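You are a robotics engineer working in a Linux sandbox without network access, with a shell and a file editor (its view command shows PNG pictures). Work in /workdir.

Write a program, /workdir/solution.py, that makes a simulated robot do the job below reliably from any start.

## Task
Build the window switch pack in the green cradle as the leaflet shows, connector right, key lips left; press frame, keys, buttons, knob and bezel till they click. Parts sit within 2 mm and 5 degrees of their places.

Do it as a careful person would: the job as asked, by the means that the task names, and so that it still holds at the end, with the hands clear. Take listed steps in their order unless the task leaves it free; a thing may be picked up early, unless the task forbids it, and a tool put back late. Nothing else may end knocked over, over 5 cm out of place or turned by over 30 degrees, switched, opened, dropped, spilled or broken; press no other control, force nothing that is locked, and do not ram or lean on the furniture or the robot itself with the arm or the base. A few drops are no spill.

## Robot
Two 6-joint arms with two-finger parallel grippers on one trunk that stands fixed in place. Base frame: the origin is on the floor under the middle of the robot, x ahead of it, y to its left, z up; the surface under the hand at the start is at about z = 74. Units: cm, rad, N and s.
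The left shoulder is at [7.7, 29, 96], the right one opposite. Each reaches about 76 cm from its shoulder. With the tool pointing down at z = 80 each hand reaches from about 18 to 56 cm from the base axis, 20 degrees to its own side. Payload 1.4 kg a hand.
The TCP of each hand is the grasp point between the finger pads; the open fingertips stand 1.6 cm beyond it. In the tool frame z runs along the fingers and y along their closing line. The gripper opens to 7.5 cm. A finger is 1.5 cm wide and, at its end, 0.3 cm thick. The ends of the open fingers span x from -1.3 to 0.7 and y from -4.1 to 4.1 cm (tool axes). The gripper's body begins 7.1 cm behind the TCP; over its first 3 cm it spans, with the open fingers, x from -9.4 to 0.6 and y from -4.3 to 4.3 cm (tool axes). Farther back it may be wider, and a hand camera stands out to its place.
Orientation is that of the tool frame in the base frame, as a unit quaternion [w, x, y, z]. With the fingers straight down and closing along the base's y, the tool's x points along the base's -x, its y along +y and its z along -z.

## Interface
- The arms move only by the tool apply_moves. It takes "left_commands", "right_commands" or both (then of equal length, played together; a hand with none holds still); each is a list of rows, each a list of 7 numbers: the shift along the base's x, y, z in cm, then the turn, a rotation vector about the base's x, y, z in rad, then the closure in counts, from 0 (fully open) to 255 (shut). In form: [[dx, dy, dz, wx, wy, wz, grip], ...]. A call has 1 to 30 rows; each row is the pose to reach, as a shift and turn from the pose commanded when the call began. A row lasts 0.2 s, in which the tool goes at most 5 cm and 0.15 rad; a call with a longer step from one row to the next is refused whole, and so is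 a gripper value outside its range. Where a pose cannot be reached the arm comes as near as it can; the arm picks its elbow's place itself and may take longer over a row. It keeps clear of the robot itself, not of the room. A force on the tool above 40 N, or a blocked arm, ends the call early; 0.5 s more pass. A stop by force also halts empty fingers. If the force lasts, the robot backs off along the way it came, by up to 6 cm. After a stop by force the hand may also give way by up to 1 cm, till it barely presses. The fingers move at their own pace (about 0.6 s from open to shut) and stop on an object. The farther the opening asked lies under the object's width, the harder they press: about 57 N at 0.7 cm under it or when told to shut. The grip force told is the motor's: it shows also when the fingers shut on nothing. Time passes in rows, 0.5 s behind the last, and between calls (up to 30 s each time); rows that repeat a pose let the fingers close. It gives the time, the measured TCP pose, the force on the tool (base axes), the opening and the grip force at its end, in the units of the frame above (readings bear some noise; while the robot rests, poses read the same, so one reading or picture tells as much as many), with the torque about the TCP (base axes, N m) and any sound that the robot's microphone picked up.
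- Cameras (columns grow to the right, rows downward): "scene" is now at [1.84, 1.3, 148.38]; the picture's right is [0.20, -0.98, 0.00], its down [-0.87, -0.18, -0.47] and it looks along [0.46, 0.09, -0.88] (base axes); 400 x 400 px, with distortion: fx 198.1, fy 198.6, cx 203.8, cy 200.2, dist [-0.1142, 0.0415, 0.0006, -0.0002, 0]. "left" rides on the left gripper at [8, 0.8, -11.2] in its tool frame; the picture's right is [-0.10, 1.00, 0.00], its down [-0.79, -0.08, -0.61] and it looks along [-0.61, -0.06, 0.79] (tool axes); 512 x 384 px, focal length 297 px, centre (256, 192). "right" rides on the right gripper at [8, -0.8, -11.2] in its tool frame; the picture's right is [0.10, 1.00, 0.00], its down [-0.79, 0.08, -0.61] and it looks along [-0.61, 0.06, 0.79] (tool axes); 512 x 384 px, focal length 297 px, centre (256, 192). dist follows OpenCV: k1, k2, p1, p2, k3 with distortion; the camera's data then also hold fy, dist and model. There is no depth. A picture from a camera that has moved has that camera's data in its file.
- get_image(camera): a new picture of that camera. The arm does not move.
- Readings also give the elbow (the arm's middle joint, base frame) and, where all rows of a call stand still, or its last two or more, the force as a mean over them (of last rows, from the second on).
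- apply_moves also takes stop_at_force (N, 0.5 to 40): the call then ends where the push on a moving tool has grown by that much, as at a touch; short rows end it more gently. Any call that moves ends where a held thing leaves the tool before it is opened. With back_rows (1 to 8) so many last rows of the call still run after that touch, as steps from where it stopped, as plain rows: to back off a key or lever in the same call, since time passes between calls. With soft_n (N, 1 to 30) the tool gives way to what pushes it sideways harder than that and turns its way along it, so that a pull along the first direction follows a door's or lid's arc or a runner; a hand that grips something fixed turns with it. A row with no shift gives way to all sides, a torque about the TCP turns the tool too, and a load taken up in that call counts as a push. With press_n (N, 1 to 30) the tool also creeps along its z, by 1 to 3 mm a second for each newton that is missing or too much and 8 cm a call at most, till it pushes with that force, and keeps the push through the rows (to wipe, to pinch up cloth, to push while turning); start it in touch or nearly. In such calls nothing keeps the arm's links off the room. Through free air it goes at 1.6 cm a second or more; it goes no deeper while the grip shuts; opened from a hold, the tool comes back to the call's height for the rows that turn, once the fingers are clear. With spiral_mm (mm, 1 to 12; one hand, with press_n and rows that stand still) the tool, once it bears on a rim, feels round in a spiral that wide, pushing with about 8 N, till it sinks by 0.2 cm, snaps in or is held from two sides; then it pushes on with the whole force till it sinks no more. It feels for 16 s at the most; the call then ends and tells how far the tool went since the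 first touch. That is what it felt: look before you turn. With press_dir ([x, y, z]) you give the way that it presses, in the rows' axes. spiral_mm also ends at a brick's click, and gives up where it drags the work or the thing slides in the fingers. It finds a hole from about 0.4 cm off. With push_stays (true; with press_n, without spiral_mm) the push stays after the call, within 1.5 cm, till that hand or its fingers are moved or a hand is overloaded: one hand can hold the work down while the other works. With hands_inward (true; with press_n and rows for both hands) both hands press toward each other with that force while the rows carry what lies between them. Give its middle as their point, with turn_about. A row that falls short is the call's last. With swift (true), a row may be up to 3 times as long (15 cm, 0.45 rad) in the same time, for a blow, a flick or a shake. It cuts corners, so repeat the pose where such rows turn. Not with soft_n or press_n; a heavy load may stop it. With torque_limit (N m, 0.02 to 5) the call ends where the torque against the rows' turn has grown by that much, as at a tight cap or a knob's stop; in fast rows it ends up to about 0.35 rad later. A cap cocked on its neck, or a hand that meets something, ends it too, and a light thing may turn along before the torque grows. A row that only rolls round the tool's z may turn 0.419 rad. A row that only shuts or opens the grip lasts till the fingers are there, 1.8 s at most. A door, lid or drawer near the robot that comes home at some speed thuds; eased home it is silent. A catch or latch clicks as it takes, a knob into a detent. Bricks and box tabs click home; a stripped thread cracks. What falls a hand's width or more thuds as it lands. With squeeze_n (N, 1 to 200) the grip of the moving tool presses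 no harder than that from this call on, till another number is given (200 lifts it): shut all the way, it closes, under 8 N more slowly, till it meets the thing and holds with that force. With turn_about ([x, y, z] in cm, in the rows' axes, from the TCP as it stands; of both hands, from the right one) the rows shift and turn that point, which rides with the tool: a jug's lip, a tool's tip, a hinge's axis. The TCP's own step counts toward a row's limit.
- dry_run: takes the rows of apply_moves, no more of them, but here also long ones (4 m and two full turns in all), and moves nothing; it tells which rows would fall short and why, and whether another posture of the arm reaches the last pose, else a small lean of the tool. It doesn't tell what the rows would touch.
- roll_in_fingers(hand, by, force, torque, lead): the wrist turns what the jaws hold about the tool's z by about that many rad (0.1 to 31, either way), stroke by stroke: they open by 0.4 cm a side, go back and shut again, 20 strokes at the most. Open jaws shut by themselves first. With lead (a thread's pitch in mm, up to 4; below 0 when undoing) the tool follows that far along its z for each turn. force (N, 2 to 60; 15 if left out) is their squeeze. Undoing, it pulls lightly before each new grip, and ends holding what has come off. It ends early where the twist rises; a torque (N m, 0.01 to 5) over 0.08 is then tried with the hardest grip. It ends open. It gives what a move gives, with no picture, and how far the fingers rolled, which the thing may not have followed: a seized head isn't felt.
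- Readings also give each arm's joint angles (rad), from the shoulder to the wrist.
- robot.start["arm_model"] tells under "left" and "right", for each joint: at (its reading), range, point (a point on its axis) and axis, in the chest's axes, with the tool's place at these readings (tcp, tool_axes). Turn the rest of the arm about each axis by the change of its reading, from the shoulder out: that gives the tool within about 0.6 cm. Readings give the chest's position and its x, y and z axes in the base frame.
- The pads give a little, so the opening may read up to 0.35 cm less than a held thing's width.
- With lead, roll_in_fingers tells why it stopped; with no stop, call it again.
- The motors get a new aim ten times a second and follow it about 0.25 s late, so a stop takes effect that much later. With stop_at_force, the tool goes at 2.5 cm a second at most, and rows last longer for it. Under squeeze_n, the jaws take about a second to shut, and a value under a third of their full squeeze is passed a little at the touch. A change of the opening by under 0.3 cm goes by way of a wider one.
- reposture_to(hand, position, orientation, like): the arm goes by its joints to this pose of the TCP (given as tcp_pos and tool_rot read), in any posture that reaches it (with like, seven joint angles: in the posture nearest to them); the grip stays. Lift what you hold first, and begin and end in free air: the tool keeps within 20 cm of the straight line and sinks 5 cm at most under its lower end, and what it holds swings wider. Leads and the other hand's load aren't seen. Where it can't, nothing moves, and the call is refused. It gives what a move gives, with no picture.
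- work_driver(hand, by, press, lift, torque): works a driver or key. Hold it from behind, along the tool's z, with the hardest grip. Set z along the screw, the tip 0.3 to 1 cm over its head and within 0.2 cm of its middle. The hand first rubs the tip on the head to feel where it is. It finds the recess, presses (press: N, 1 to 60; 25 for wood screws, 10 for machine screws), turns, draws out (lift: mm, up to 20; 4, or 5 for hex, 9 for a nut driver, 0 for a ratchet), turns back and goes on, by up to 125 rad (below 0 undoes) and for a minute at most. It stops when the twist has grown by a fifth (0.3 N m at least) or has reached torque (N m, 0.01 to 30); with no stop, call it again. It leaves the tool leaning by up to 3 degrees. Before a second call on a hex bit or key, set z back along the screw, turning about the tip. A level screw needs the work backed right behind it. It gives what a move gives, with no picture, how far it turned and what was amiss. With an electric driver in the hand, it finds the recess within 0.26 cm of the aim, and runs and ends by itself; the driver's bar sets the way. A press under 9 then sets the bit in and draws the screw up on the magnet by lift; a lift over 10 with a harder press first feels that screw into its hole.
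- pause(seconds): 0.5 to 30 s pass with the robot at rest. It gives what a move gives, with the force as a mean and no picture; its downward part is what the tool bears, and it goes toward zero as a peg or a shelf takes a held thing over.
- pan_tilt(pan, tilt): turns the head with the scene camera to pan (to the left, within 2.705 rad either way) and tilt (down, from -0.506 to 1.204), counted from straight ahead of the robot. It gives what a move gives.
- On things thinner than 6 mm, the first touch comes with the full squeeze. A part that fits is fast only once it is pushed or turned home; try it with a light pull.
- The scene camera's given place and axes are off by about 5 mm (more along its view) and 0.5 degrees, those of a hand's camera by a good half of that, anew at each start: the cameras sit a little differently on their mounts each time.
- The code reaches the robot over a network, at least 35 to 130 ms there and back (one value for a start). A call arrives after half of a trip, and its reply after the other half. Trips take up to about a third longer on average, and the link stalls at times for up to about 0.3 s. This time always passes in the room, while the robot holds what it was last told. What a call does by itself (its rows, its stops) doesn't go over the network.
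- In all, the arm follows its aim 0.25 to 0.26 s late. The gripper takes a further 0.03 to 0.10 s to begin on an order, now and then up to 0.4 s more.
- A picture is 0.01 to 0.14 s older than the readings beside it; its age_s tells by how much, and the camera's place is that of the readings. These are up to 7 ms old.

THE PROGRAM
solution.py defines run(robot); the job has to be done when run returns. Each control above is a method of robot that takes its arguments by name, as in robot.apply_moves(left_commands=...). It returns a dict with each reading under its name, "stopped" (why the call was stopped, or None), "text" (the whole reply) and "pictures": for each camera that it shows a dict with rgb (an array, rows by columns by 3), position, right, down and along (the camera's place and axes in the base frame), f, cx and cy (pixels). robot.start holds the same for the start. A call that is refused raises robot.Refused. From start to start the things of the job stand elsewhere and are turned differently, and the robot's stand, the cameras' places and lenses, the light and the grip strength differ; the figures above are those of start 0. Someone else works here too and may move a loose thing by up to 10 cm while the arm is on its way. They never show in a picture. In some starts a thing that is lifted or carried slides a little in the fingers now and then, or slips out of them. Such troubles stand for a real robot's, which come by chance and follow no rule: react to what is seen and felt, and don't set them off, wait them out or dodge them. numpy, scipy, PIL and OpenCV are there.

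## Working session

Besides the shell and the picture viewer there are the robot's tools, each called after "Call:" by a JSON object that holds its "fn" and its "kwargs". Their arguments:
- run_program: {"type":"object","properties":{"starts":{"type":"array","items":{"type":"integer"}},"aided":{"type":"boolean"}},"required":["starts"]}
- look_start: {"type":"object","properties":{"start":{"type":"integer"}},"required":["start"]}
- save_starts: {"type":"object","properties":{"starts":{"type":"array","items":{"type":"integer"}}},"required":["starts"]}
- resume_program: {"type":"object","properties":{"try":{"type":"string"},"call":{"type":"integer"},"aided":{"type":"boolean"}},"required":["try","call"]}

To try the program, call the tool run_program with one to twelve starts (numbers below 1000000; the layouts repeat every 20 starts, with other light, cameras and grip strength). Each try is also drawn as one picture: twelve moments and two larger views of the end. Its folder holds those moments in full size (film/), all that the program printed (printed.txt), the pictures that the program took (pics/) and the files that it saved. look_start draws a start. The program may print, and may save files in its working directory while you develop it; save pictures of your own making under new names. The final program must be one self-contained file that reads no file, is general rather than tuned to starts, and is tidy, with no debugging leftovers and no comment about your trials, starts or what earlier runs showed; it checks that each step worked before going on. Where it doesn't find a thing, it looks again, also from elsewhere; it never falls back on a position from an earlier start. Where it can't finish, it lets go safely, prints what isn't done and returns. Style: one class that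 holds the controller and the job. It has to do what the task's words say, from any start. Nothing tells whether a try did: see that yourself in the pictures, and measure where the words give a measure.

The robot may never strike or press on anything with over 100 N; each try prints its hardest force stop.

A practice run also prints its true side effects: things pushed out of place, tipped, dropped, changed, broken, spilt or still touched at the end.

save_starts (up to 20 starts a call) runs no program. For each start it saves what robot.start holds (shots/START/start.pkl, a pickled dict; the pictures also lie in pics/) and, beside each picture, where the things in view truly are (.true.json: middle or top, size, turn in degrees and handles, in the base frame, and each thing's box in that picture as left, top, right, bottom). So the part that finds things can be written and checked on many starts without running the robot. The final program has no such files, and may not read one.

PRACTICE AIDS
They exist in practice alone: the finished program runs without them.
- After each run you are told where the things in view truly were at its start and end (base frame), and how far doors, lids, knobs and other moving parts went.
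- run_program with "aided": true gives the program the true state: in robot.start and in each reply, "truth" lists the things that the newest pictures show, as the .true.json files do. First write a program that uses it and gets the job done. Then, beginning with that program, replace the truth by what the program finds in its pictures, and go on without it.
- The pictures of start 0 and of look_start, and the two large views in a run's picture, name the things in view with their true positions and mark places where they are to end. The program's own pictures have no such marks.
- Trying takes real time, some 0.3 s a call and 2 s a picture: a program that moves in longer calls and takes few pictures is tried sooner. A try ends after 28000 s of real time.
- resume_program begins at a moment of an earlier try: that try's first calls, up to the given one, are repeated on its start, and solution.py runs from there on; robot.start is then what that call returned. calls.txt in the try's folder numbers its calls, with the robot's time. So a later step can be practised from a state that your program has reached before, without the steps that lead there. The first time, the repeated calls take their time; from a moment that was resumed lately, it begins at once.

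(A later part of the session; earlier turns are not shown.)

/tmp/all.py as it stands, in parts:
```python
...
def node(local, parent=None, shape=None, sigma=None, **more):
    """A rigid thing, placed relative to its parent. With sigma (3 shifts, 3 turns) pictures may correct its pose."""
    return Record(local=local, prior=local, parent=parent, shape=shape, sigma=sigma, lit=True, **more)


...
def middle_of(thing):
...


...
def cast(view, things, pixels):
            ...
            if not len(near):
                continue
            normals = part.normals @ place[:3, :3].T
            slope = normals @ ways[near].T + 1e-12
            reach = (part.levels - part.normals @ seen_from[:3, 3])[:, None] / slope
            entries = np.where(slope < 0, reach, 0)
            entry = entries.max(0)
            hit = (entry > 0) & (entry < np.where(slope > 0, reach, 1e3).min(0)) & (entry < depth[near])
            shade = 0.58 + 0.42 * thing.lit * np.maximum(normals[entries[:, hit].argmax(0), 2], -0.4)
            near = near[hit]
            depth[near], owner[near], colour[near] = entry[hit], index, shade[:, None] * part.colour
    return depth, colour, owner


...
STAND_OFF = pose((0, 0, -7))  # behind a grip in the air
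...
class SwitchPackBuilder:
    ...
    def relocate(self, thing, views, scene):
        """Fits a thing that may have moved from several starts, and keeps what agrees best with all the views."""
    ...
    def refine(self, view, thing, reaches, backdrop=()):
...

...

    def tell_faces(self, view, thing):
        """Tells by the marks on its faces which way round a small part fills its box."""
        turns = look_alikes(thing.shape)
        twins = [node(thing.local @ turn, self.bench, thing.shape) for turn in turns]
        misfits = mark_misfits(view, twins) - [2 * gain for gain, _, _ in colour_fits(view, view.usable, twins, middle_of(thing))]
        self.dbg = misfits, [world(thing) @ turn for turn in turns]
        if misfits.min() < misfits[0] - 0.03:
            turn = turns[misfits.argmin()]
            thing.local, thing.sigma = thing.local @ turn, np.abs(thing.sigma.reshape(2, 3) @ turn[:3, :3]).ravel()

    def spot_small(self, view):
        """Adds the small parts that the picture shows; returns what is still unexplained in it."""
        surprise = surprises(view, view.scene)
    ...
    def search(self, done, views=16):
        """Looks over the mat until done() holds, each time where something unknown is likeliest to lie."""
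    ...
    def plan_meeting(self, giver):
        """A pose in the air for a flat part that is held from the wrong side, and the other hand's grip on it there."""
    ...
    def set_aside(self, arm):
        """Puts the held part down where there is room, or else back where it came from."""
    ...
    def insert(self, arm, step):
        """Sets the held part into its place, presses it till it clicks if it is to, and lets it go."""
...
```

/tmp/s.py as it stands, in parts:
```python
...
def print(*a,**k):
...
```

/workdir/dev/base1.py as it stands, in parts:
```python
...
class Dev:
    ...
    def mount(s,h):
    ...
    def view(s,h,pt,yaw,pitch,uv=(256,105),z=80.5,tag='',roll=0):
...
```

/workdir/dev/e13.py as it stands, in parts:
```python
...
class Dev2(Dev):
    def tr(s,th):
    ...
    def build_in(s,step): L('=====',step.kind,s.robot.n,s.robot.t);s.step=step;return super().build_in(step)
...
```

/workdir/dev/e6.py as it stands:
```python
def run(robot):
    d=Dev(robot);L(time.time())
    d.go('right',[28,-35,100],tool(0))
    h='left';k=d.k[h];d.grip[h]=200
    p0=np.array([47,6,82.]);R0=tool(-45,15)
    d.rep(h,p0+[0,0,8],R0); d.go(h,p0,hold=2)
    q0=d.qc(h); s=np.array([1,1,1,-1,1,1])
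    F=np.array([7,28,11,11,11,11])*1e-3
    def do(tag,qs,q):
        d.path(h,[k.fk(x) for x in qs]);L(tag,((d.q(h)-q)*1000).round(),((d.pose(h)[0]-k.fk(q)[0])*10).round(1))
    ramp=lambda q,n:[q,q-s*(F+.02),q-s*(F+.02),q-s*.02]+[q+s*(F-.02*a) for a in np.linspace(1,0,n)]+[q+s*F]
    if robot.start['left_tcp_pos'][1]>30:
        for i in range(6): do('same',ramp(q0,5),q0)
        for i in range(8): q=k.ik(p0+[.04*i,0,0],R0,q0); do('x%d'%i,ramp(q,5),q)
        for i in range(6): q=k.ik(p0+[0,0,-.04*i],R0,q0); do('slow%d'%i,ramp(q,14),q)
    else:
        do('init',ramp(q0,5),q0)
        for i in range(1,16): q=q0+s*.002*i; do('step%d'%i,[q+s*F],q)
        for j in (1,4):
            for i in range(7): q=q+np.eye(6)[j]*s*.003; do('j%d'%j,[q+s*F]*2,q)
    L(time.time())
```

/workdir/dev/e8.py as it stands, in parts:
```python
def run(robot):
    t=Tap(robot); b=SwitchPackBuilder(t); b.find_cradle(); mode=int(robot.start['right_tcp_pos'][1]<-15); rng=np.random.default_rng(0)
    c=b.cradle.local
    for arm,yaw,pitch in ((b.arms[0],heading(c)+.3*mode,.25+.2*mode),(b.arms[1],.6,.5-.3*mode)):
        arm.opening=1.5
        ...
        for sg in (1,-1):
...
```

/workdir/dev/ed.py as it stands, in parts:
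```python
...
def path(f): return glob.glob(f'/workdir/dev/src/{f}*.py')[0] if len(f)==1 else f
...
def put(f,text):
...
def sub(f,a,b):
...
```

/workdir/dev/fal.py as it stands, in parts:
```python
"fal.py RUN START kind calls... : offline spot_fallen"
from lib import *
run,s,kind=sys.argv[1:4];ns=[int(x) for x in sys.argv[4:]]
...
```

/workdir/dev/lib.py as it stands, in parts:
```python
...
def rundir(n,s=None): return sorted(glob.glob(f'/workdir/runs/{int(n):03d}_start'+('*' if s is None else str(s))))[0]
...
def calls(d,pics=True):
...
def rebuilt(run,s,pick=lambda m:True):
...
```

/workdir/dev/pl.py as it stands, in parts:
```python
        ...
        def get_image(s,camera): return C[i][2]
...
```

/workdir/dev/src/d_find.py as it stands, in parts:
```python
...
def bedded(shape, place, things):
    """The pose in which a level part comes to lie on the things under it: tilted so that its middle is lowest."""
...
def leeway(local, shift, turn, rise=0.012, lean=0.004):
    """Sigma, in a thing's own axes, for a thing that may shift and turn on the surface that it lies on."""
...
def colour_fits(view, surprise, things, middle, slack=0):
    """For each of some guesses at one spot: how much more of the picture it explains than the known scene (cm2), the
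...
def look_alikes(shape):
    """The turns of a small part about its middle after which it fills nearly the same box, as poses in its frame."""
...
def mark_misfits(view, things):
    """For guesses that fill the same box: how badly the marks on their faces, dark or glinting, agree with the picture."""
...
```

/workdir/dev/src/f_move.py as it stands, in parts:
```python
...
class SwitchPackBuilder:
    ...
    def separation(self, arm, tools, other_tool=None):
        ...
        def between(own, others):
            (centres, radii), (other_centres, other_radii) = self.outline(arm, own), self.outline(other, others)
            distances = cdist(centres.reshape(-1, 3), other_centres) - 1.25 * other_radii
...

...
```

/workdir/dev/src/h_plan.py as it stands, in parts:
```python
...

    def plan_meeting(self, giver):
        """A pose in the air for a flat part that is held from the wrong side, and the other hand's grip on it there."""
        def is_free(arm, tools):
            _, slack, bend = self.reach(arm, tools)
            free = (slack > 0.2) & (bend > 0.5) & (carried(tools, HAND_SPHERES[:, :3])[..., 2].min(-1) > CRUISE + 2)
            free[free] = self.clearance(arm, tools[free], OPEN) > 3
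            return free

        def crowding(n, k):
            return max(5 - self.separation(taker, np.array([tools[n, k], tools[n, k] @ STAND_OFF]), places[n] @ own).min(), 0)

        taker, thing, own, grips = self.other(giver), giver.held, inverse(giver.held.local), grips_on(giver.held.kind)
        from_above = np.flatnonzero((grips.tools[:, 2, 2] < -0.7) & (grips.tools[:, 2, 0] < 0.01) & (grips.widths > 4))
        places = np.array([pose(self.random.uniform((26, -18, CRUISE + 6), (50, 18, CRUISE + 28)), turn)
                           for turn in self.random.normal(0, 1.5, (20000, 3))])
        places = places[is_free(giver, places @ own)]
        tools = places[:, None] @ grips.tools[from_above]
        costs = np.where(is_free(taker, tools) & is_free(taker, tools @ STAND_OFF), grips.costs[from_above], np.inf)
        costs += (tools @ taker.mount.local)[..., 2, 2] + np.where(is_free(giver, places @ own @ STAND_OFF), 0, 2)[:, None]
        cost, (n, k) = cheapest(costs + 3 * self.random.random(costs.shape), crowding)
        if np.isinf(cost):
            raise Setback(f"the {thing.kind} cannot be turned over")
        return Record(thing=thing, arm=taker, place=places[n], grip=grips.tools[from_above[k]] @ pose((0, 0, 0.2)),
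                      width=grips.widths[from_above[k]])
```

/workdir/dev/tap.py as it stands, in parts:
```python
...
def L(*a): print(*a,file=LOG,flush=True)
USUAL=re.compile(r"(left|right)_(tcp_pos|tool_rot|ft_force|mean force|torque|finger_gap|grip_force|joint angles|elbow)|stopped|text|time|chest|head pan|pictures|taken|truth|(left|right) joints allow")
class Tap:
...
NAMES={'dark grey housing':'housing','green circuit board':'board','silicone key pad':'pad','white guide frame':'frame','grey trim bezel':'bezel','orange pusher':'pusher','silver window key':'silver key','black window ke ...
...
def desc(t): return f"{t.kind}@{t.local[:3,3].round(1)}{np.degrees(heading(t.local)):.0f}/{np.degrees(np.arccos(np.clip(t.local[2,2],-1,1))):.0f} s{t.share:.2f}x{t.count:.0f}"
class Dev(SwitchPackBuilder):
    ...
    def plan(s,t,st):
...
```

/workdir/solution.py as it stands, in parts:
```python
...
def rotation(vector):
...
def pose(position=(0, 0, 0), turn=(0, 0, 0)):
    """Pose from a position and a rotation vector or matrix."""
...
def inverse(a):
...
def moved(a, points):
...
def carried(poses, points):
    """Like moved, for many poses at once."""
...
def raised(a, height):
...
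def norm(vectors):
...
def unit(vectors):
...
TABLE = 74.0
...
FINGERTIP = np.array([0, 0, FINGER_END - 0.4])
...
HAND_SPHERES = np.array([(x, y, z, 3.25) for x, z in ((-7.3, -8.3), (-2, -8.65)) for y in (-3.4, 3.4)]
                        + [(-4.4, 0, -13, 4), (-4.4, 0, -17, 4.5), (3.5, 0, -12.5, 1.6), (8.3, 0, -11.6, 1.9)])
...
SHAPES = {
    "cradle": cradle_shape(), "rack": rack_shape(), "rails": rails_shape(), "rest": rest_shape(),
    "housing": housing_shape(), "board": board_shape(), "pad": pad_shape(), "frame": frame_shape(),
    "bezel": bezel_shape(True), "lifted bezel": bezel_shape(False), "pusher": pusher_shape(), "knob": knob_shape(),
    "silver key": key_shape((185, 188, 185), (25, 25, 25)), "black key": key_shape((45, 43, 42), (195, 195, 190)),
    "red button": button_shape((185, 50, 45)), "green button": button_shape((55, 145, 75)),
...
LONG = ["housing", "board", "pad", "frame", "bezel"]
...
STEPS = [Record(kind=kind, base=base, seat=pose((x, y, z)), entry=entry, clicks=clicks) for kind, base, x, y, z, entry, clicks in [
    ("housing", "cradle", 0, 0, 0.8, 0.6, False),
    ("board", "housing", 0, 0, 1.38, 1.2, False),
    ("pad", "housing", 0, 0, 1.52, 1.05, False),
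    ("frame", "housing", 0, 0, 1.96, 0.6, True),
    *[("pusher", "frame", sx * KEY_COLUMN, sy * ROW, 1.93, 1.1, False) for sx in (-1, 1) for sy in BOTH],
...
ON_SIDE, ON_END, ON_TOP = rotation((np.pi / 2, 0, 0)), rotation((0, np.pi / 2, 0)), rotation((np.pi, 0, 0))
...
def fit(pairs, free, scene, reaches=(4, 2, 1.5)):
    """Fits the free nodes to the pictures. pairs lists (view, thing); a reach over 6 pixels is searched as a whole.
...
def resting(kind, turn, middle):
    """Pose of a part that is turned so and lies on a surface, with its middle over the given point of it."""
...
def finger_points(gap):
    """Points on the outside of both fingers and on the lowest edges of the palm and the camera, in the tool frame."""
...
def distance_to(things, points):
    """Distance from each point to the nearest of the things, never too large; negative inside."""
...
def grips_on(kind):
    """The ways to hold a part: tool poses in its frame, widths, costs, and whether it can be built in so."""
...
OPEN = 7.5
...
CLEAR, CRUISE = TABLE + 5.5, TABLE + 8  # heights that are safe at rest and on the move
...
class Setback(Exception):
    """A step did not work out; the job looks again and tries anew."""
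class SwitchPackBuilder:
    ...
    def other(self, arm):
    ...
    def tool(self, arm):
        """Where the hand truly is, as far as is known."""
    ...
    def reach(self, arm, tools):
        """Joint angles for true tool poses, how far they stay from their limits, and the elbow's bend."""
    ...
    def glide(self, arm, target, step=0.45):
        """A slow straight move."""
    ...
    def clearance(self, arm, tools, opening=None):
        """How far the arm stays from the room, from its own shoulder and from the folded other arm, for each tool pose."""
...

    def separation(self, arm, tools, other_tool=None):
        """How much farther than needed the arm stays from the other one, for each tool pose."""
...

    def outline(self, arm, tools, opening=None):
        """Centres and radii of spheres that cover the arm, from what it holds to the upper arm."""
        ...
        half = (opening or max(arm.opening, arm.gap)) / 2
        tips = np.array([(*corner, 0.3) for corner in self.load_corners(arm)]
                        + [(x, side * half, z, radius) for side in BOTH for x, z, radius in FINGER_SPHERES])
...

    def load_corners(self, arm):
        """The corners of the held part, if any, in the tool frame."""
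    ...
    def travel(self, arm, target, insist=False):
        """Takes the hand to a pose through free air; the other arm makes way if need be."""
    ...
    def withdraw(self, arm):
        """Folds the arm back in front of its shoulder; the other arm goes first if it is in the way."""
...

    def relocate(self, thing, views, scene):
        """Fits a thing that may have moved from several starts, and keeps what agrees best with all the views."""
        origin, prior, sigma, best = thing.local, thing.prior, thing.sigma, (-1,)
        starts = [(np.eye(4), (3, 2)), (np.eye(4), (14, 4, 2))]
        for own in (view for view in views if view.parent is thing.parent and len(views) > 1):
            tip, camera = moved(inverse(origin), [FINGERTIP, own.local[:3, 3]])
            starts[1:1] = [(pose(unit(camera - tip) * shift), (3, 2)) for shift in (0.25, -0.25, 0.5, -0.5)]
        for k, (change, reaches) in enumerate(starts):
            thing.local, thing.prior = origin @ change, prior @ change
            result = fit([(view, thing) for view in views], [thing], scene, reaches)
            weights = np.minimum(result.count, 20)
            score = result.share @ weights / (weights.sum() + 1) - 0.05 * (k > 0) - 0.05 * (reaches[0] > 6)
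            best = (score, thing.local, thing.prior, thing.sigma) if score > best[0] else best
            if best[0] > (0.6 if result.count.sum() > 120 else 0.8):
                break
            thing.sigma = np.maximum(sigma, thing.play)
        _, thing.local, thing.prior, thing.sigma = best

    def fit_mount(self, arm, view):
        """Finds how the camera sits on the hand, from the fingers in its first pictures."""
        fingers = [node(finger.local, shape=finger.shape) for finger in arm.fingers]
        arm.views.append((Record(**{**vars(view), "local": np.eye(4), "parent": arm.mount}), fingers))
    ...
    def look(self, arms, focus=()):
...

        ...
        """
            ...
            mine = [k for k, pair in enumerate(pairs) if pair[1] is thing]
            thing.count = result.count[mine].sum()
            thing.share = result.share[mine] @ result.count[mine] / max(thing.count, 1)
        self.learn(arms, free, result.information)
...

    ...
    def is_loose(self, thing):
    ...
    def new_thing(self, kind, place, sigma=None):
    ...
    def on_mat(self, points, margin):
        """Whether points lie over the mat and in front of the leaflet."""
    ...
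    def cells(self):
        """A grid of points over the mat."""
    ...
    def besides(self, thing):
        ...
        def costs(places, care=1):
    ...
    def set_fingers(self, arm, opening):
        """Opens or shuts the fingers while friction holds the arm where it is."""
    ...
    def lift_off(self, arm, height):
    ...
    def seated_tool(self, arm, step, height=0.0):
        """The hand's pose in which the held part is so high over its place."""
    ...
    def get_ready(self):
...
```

View /tmp/m.png

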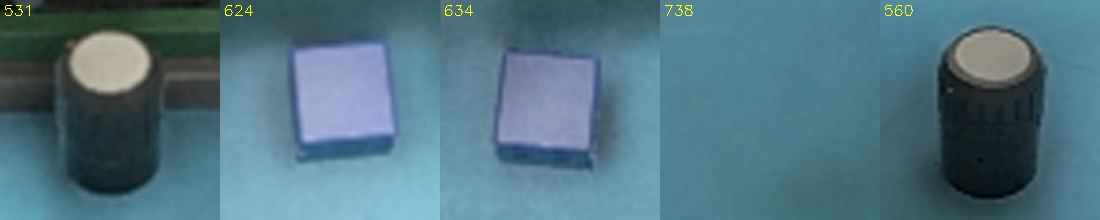

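```bash
cd /workdir/dev && cat > t2.py <<'EOF'
from ed import *
put('g','''
    def tell_faces(self, view, thing):
        """Tells by the marks on its faces which way round a small part fills its box."""
        turns = look_alikes(thing.shape)
        twins = [node(thing.local @ turn, self.bench, thing.shape) for turn in turns]
        misfits, margin = mark_misfits(view, twins), 0.03
        if "button" not in thing.kind:
            misfits, margin = misfits - [2 * gain for gain, _, _ in colour_fits(view, view.usable, twins, middle_of(thing))], 0.7
        if misfits.min() < misfits[0] - margin:
            turn = turns[misfits.argmin()]
            thing.local, thing.sigma = thing.local @ turn, np.abs(thing.sigma.reshape(2, 3) @ turn[:3, :3]).ravel()
''')
sub('a',"lit=True, **more)","lit=True, glare=0, **more)")
sub('c',"""            shade = 0.58 + 0.42 * thing.lit * np.maximum(normals[entries[:, hit].argmax(0), 2], -0.4)
            near = near[hit]
            depth[near], owner[near], colour[near] = entry[hit], index, shade[:, None] * part.colour
""","""            upward, near = normals[entries[:, hit].argmax(0), 2:], near[hit]
            depth[near], owner[near] = entry[hit], index
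            colour[near] = (0.58 + 0.42 * thing.lit * np.maximum(upward, -0.4)) * part.colour + thing.glare * (upward > 0.9)
""")
EOF
python3 t2.py; cat > t.py <<'EOF'
from lib import *
for s,ns,k in ((28,(624,634),'blue'),(30,(738,),'red')):
 for b,m,V in rebuilt(24,s,lambda m:m['n'] in ns):
  t=[t for t in b.things if t.kind.startswith(k)][0];l=t.local
  for g in (0,30,50,70,100):
    t.glare=g;t.local=t.prior=l;t.sigma=leeway(l,.3,.05);b.relocate(t,V,V[0].scene);b.refine(V[0],t,(3,1.5,1.5))
    print(m['n'],g,round(t.share,2),middle_of(t),end=' | ')
  print([x['centre'] for x in V[0].truth if k+' push' in x['name']])
EOF
python3 t.py; cat > endchk.py <<'EOF'
"endchk.py RUN: last true poses of the parts relative to the housing (aided runs)"
from lib import *
for d in sorted(glob.glob(f'/workdir/runs/{int(sys.argv[1]):03d}_start*')):
    T=[c[2]['truth'] for c in calls(d,False) if c[2] and c[2].get('truth')]
    T=max(T[-40:],key=len) if 0 else T[-1];cr=[x for x in T if 'cradle' in x['name']]
    if not cr: print(d[-7:],'no cradle');continue
    print(d[-7:],*[f"{x['name'].split()[-1][:3]}{(x['yaw']-cr[0]['yaw']+45)%360-45:.0f}" for x in T if re.search('housing|window key|board|pad|frame|bezel',x['name'])])
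EOF
sed -i 's/^from lib import \*/from lib import *\nimport re/' endchk.py; python3 endchk.py 24; python3 endchk.py 23; ls /workdir/runs/024_start23
```

```text
624 0 0.46 [19.    7.3  74.74] | 624 30 0.71 [19.    7.3  74.74] | 624 50 0.78 [19.01  7.3  74.74] | 624 70 0.8 [18.98  7.28 74.73] | 624 100 0.69 [18.98  7.27 74.73] | [[19.7, 7.3, 74.7]]
634 0 0.48 [18.87  7.37 74.73] | 634 30 0.53 [18.88  7.36 74.73] | 634 50 0.55 [18.89  7.35 74.73] | 634 70 0.63 [18.82  7.36 74.73] | 634 100 0.58 [18.82  7.35 74.73] | [[19.7, 7.3, 74.7]]
738 0 0.0 [ 30.38 -27.71  74.69] | 738 30 0.0 [ 30.38 -27.71  74.69] | 738 50 0.0 [ 30.38 -27.71  74.69] | 738 70 0.0 [ 30.38 -27.71  74.69] | 738 100 0.0 [ 30.38 -27.71  74.69] | [[22.9, -22.4, 74.7]]
start23 no cradle
start24 no cradle
start27 no cradle
start28 no cradle
start29 no cradle
start30 no cradle
start31 no cradle
start33 no cradle
start35 no cradle
start39 no cradle
start40 no cradle
start41 no cradle
start10 no cradle
start12 no cradle
start15 no cradle
start16 no cradle
start17 no cradle
start18 no cradle
start19 no cradle
_start2 no cradle
_start3 no cradle
_start5 no cradle
_start6 no cradle
_start7 no cradle
calls.pkl
calls.txt
film
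film.png
log.txt
pics
printed.txt
solution.py
```

```bash
cd /workdir/dev && sed -i "s/if 'cradle' in x\['name'\]\]/if 'housing' in x['name']]/" endchk.py; python3 endchk.py 24; python3 endchk.py 23; python3 - <<'EOF'
import sys;sys.path.insert(0,'/workdir/dev')
from lib import *
T=[c[2]['truth'] for c in calls(rundir(24,23),False) if c[2] and c[2].get('truth')]
print([x['name'] for x in T[-1]])
EOF
```

```text
start23 hou0 boa0 pad0 fra0 key-1 key0 key0 key0 bez181
start24 hou0 boa0 pad0 fra0 key-2 key-1 key0 key0 bez0
start27 hou0 boa90 pad84 fra87 key72 key49 key83 key106 bez270
start28 hou0 fra0 key0 key0 key0 key0 bez188
start29 hou0 boa0 pad0 fra0 key-1 key0 key-1 key0 bez180
start30 hou0 fra0 key-1 key-1 key-1 key0 bez180
start31 hou0 boa0 pad0 fra0 key0 key0 key0 key0 bez180
start33 hou0 boa0 pad0 fra0 key0 key1 key1 key0 bez0
start35 hou0 boa0 pad0 fra0 key0 key0 key1 key1 bez180
start39 hou0 boa0 pad0 fra0 key1 key0 key0 key0 bez0
start40 hou0 boa0 pad0 fra0 key-1 key0 key0 key0 bez-22
start41 hou0 boa0 pad0 fra0 key0 key1 key-1 key-1 bez180
start10 hou0 boa-9 pad0 fra1 key-6 key-2 key12 key-20 bez-1
start12 hou0 boa0 pad0 fra0 key0 key0 key0 key0 bez180
start15 hou0 fra0 key0 key0 key0 key0 bez-9
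start16 hou0 boa0 pad0 fra0 key-1 key0 key0 key1 bez180
start17 hou0 fra0 key0 key0 key0 key0 bez180
start18 hou0 boa0 pad0 fra0 key-1 key0 key1 key0 bez180
start19 hou0 boa1 pad2 fra-2 key7 key0 key234 key311 bez182
_start2 hou0 boa0 pad0 fra0 key-1 key1 key0 key0 bez180
_start3 hou0 boa0 pad0 fra0 key-1 key-2 key0 key0 bez215
_start5 hou0 fra0 key1 key1 key0 key-1 bez180
_start6 hou0 boa0 pad0 fra0 key0 key0 key0 key0 bez0
_start7 hou0 boa0 pad0 fra0 key0 key1 key0 key1 bez0
['dark grey housing', 'green circuit board', 'silicone key pad', 'white guide frame', 'silver window key', 'silver window key', 'black window key', 'black window key', 'red push button', 'blue push button', 'green push button', 'black mirror knob', 'grey trim bezel', 'grey tray', 'door']
```

```bash
cd /workdir/dev && cat > t2.py <<'EOF'
from ed import *
put('g','''
    def relocate(self, thing, views, scene):
        """Fits a thing that may have moved, or may glare, from several starts, and keeps what agrees best with all the views."""
        origin, prior, sigma, best = thing.local, thing.prior, thing.sigma, (-1,)
        starts = [(np.eye(4), (3, 2), 0), (np.eye(4), (14, 4, 2), 0)]
        if "button" in thing.kind and self.is_loose(thing):
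            starts += [(change, reaches, 60) for change, reaches, _ in starts]
        for own in (view for view in views if view.parent is thing.parent and len(views) > 1):
            tip, camera = moved(inverse(origin), [FINGERTIP, own.local[:3, 3]])
            starts[1:1] = [(pose(unit(camera - tip) * shift), (3, 2), 0) for shift in (0.25, -0.25, 0.5, -0.5)]
        for k, (change, reaches, thing.glare) in enumerate(starts):
            thing.local, thing.prior = origin @ change, prior @ change
            result = fit([(view, thing) for view in views], [thing], scene, reaches)
            weights = np.minimum(result.count, 20)
            score = result.share @ weights / (weights.sum() + 1) - 0.05 * (k > 0) - 0.05 * (reaches[0] > 6)
            best = (score, thing.local, thing.prior, thing.sigma, thing.glare) if score > best[0] else best
            if best[0] > (0.6 if result.count.sum() > 120 else 0.8):
                break
            thing.sigma = np.maximum(sigma, thing.play)
        _, thing.local, thing.prior, thing.sigma, thing.glare = best
''')
sub('g',"            thing.count = result.count[mine].sum()\n","            thing.count, thing.glare = result.count[mine].sum(), 0\n")
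EOF
python3 t2.py; cat > e14.py <<'EOF'
# drop injection harness
from scipy.spatial.transform import Rotation
class Dev3(Dev2):
    def base_of(s,step):
        return next((t for t in s.built if t.kind==step.base),s.cradle)
    def search(s,done,views=16): return super().search(done,min(views,9) if s.setbacks else views)
    def tell_faces(s,v,t):
        a=t.local;super().tell_faces(v,t);L('   faces',desc(t),'changed'*(a is not t.local),s.tr(t))
    def spot_fallen(s,v,k):
        super().spot_fallen(v,k);L('   fallen',*[desc(t) for t in sorted(s.dbg,key=lambda t:-(t.share-.3)*t.share*t.count**.5)[:1]])
    def hand_over(s,g): L('HANDOVER',s.robot.n);r=super().hand_over(g);L('HANDED',s.robot.n);return r
    def inject(s,arm,step,mode,where):
        th=arm.held;R=s.rng;s.withdraw(s.other(arm));n=6000
        P=np.tile(np.eye(4),(n,1,1))
        roll={'flat':(0,.3),'side':(1.45,1.65),'top':(1.9,3.1),'any':(.7,2.)}[mode]
        ax=np.c_[R.choice([-1,1],n),np.zeros((n,2))] if step.kind in LONG else unit(np.c_[R.normal(0,1,(n,2)),np.zeros(n)])
        P[:,:3,:3]=(Rotation.from_euler('z',R.uniform(0,6.3,(n,1)))*Rotation.from_rotvec(ax*R.uniform(*roll,(n,1)))).as_matrix()
        if where=='pack': xy=moved(s.bench.local,R.uniform(-1,1,(n,3))*((8,5,0) if step.kind in LONG else (7,2.5,0)))
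        else:
            c=s.cells();c=c[(distance_to(s.besides(th),c)>(3 if where=='mat' else -1))&s.on_mat(c,8)&(norm(c-s.bench.local[:3,3])<24)];xy=c[R.integers(len(c),size=n)]
        P[:,:3,3]=xy;T=P@inverse(th.local)
        pts=np.vstack([finger_points(min(th.width+2,7.5)),s.load_corners(arm)])
        low=np.minimum(carried(T,pts)[...,2].min(1),(carried(T,HAND_SPHERES[:,:3])[...,2]-HAND_SPHERES[:,3]).min(1))
        T[:,2,3]+=TABLE+(5.2 if where=='pack' else 4.2)-low
        _,sl,bend=s.reach(arm,T);T=T[(sl>.15)&(bend>.4)];T=T[s.clearance(arm,T)>3][:12]
        if not len(T): L('NO INJECT',mode);return
        T=T[(T@th.local)[:,2,3].argmin()]
        s.travel(arm,T);s.set_fingers(arm,min(th.width+2.5,7.5));s.glide(arm,s.tool(arm)@pose((0,0,-4)),3);s.lift_off(arm,5);s.travel(arm,raised(s.seated_tool(arm,step),8));s.set_fingers(arm,0)
        s.robot.get_image(camera='scene')
        L('INJECT',s.robot.n,step.kind,mode,where,[(moved(inverse(s.bench.local),x['centre']).round(1),x['tilt']) for x in s.robot.truth if NAMES.get(x['name'])==step.kind])
        s.out.append(f'{step.kind}:{mode}:{where}')
        raise Setback('injected')
    def insert(s,arm,step):
        L('HOLDING',s.robot.n,s.tr(arm.held))
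        if s.todo: s.inject(arm,step,*s.todo.pop(0))
        if s.skip: s.set_aside(arm);raise Skip
        return super().insert(arm,step)
    def recover(s):
        if s.setbacks>s.limit: super().recover();raise Skip('gave up')
        super().recover()
class Skip(Exception): pass
def run(robot):
    t=Tap(robot); b=Dev3(t);seed=int(abs(sum(robot.start['left_tcp_pos'])+7*sum(robot.start['right_tcp_pos']))*100)+int(robot.start['pictures']['scene']['rgb'].sum());b.rng=R=np.random.default_rng(seed);b.out=[]
    def do(step,todo,skip):
        b.todo,b.skip,b.limit=todo,skip,len(todo)+1
        try: b.build_in(step)
        except (Skip,Setback) as e:
            if str(e): L('PRINT GAVE UP',step.kind);b.out.append('FAIL')
    try:
        b.get_ready();W=lambda:str(R.choice(['pack','mat','any']))
        for st in STEPS[:4]+STEPS[-1:]:
            modes=['flat','top']+['side']*(st.kind in('housing','bezel'))
            do(st,[(str(R.choice(modes)),W()) for _ in range(1+(st.kind=='housing'))] if st.kind=='housing' or R.random()<.6 else [],st.kind=='bezel' or len(b.built)<STEPS.index(st) if st.kind!='bezel' else True)
        for k in R.choice([4,8,10,12,13,14,15],3,replace=False):
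            do(STEPS[k],[('any',str(R.choice(['pack','any'])))],True)
        builtins.print(len(b.built),b.out.count('FAIL'),len(b.out))
    except Exception: L(traceback.format_exc()); builtins.print('EXC',len(b.built))
EOF
sed -i "s/st.kind=='bezel' or len(b.built)<STEPS.index(st) if st.kind!='bezel' else True/len(b.built)<LONG.index(st.kind) or st.kind=='bezel'/" e14.py
cat src/*.py tap.py e13.py e14.py > ../solution.py; python3 chk.py
cat > t.py <<'EOF'
from lib import *
import traceback
for b,m,V in rebuilt(24,23,lambda m:m['n']>25): break
class R:
    pass
for kind,lie in (('housing',ON_TOP),('housing',ON_SIDE),('board',ON_TOP),('frame',ON_TOP),('pad',ON_TOP),('bezel',ON_SIDE),('bezel',ON_TOP)):
    b.things=[t for t in b.things if t.kind!=kind]
    c=b.cells();c=c[(distance_to(b.things,c)>2)&b.on_mat(c,8)&(norm(c-b.bench.local[:3,3])<24)];p=c[np.random.randint(len(c))]
    t=b.new_thing(kind,bedded(SHAPES[kind],resting(kind,rotation((0,0,np.random.uniform(0,6)))@lie,p),b.things));b.things.append(t)
    t0=time.time();pl=b.plan(t,STEPS[0]);print(kind,t.local[:3,3],t.local[2,2].round(2),pl.arm.name,round(pl.cost,1),pl.overturned,pl.grip[:3,3],end=' ')
    g=pl.arm;g.held=t;t.local=inverse(pl.grip);g.gap=pl.width;g.opening=0;b.other(g).opening=7.5
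    q=b.plan_meeting(g);T=q.place@q.grip;print(q.place[:3,3],q.grip[:3,3],b.separation(q.arm,T,q.place@pl.grip).round(1),(T@q.arm.mount.local)[2,2].round(2),round(time.time()-t0,1));g.held=None;b.things.pop()
EOF
python3 t.py
```

```text
unused: ['os'] ['__init__', 'build']
housing [22.04 -4.97  3.29] -0.99 left 0.5 True [-4.98  0.   -0.64] [ 29.43   4.02 105.63] [2.22 0.   1.8 ] 2.1 0.03 1.2
housing [-11.95   8.2    3.22] -0.01 left 0.1 True [-4.31  2.81  0.58] [45.66 -7.67 91.95] [2.46 0.   1.72] 0.6 -0.66 2.4
board [14.51  2.98  1.22] -0.99 left 2.7 True [-6.02  0.   -1.57] [ 34.46   3.34 103.61] [-0.37  0.    1.1 ] 2.0 -0.14 1.8
frame [-11.61   5.11   2.2 ] -0.99 left 0.1 True [ 4.31  0.   -0.81] [ 41.87   8.78 107.52] [-0.46  0.    1.16] 0.4 -0.67 1.2
pad [-21.5   -3.     0.45] -1.0 left 0.1 True [-4.2   0.   -1.17] [ 39.52 -16.81  99.16] [ 0.54 -0.    0.98] 0.1 -0.76 1.9
bezel [ -5.13 -14.35   2.86] 0.0 left 0.1 True [-4.31  3.17  0.75] [31.33 -2.38 98.11] [ 3.37 -0.    1.83] 0.2 -0.85 2.5
bezel [14.63  3.04  2.3 ] -1.0 left 0.4 True [ 4.79  0.   -0.76] [ 44.18  11.   101.84] [ 0.07 -0.    1.95] 1.1 -0.53 1.1
```

```bash
cd /workdir/dev && cat > t2.py <<'EOF'
from ed import *
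put('h','''
    def plan_meeting(self, giver):
        """A pose in the air for a flat part that is held from the wrong side, and the other hand's grip on it there."""
        def is_free(arm, tools):
            tools = np.stack([tools, tools @ STAND_OFF])
            _, slack, bend = self.reach(arm, tools)
            free = (slack > 0.15) & (bend > 0.5) & (carried(tools, HAND_SPHERES[:, :3])[..., 2].min(-1) > CRUISE + 2)
            free[free] = self.clearance(arm, tools[free], OPEN) > 3
            return free.all(0)

        def cost(plan):
            tool = plan.place @ plan.grip
            room = self.separation(taker, np.array([tool, tool @ STAND_OFF]), plan.place @ own).min()
            return plan.cost + (tool @ taker.mount.local)[2, 2] + max(5 - room, 0)

        taker, thing, own, grips = self.other(giver), giver.held, inverse(giver.held.local), grips_on(giver.held.kind)
        useful = np.flatnonzero((grips.tools[:, 2, 2] < -0.7) & (grips.tools[:, 2, 0] < 0.01) & (grips.widths > 4)
                                & (np.abs(grips.tools[:, 0, 3] - own[0, 3]) > 5.5))
        places = np.array([pose(self.random.uniform((26, -18, CRUISE + 6), (50, 18, CRUISE + 28)), turn)
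                           for turn in self.random.normal(0, 1.5, (40000, 3))])
        places = places[is_free(giver, places @ own)]
        options = self.random.permutation(np.argwhere(is_free(taker, places[:, None] @ grips.tools[useful])))[:800]
        if not len(options):
            raise Setback(f"the {thing.kind} cannot be turned over")
        return min((Record(thing=thing, arm=taker, place=places[n], grip=grips.tools[useful[k]] @ pose((0, 0, 0.2)),
                           width=grips.widths[useful[k]], cost=grips.costs[useful[k]]) for n, k in options), key=cost)
''')
EOF
python3 t2.py; python3 t.py;  python3 t.py; cat src/*.py tap.py e13.py e14.py > ../solution.py; python3 chk.py
```

```text
housing [-13.08  -9.68   2.11] -1.0 left 0.1 True [ 4.09  0.   -0.81] [36.8  -7.   97.69] [-2.13 -0.    1.79] 2.1 -0.83 2.1
housing [-5.3   6.15  3.15] -0.1 left 0.2 True [4.31 2.81 0.58] [ 26.82 -15.23  91.94] [-2.78  0.    1.8 ] 0.3 -0.66 2.2
board [-19.5    9.     0.17] -1.0 left 0.1 True [ 4.2   0.   -1.45] [49.36 -1.46 99.95] [-3.19  0.    1.07] 1.2 -0.44 2.6
frame [-19.61  -6.96   1.79] -1.0 left 0.1 True [ 4.31  0.   -0.81] [ 49.3   -6.12 101.02] [-4.15  0.    1.16] -0.4 -0.74 1.6
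pad [-19.49  -6.99   0.61] -1.0 left 0.1 True [ 4.2   0.   -1.17] [ 40.81  11.35 106.99] [-3.15  0.    1.08] 1.2 -0.36 2.6
bezel [-18.23   7.17   2.86] 0.0 left 0.1 True [-4.31  3.17  0.75] [27.17 -6.34 91.62] [2.89 0.   1.83] 0.7 -0.76 2.9
bezel [-11.54  -1.13   2.92] -1.0 left 0.1 True [-4.31  0.   -0.81] [ 47.02  -3.22 100.62] [2.54 0.   1.8 ] 1.4 -0.28 1.6
housing [15.18  3.27  3.32] -1.0 left 0.4 True [ 4.79  0.   -0.76] [ 49.25  -4.19 108.7 ] [-2.13 -0.    1.79] 1.4 -0.1 2.1
housing [-2.81  8.07  2.5 ] 0.0 left 0.1 True [4.42 2.84 0.58] [31.59  9.25 95.  ] [-2.43 -0.    1.76] 0.5 -0.99 2.1
board [-19.51   5.01   1.06] -0.99 left 0.1 True [ 4.2   0.   -1.45] [39.58 -6.26 90.88] [-2.46 -0.    0.97] 1.8 -1.0 2.5
frame [ 16.54 -14.96   3.29] -1.0 right 0.1 True [-4.42  0.   -0.84] [48.94  6.5  94.22] [3.54 0.   1.11] 0.6 -0.36 1.9
pad [-19.5    7.     0.45] -1.0 left 0.1 True [-4.2   0.   -1.17] [ 48.7  -6.2 109.2] [ 3.19 -0.    1.08] 0.8 -0.76 2.5
bezel [ 19.2  -14.74   2.86] 0.0 right 0.2 True [4.42 3.2  0.75] [27.7  12.24 90.37] [-2.63 -0.    1.83] 0.9 -0.84 2.4
bezel [-11.5    1.     2.98] -1.0 left 0.1 True [ 4.31  0.   -0.81] [ 33.48   5.02 106.43] [-3.15  0.    1.85] 1.7 -0.1 1.6
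unused: ['os'] ['__init__', 'build']
```

```bash
cd /workdir/dev && cat > t2.py <<'EOF'
from ed import *
sub('f',"def separation(self, arm, tools, other_tool=None):","def separation(self, arm, tools, other_tool=None, with_load=True):")
sub('f',"self.outline(arm, own), self.outline(other, others)","self.outline(arm, own), self.outline(other, others, None, with_load)")
sub('f',"def outline(self, arm, tools, opening=None):","def outline(self, arm, tools, opening=None, with_load=True):")
sub('f',"for corner in self.load_corners(arm)]","for corner in self.load_corners(arm) if with_load]")
sub('h',"plan.place @ own).min()","plan.place @ own, with_load=False).min()")
EOF
python3 t2.py; sed -i 's/q.place@pl.grip)/q.place@pl.grip,False)/' t.py; python3 t.py; cat src/*.py tap.py e13.py e14.py > ../solution.py; python3 chk.py
```

```text
housing [-19.93   8.43   2.14] -1.0 left 0.1 True [-4.31  0.   -0.81] [49.62 -3.78 98.2 ] [ 6.34 -0.    1.66] 5.3 -0.9 1.7
housing [-18.74  -9.8    3.06] 0.17 left 0.0 True [-4.31  2.81  0.58] [31.39 -5.01 90.32] [5.8  0.   1.62] 2.6 -0.52 2.8
board [-17.52  -5.     1.27] -0.99 left 0.1 True [-4.2   0.   -1.45] [ 38.13   3.74 108.84] [ 7.06 -0.    1.02] 4.4 -0.86 2.4
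frame [-7.68  9.04  2.39] -0.99 left 0.1 True [-4.31  0.   -0.81] [34.58  3.71 96.34] [ 4.54 -0.    1.06] 3.7 -0.89 1.8
pad [16.52 -0.85  1.83] -0.94 left 3.2 True [-6.18  0.   -1.28] [ 38.38  14.52 106.93] [5.65 0.   1.08] 5.4 -0.48 2.6
bezel [20.99  1.13  3.96] -0.13 right 0.5 True [4.98 3.   0.75] [28.59 -4.05 91.24] [-5.96 -0.    1.76] 6.6 -0.93 2.5
bezel [12.5  11.    1.49] -1.0 right 1.1 True [-6.58  0.   -0.64] [ 46.66  13.08 107.78] [2.81 0.   1.85] 5.2 -0.72 2.0
unused: ['os'] ['__init__', 'build']
```

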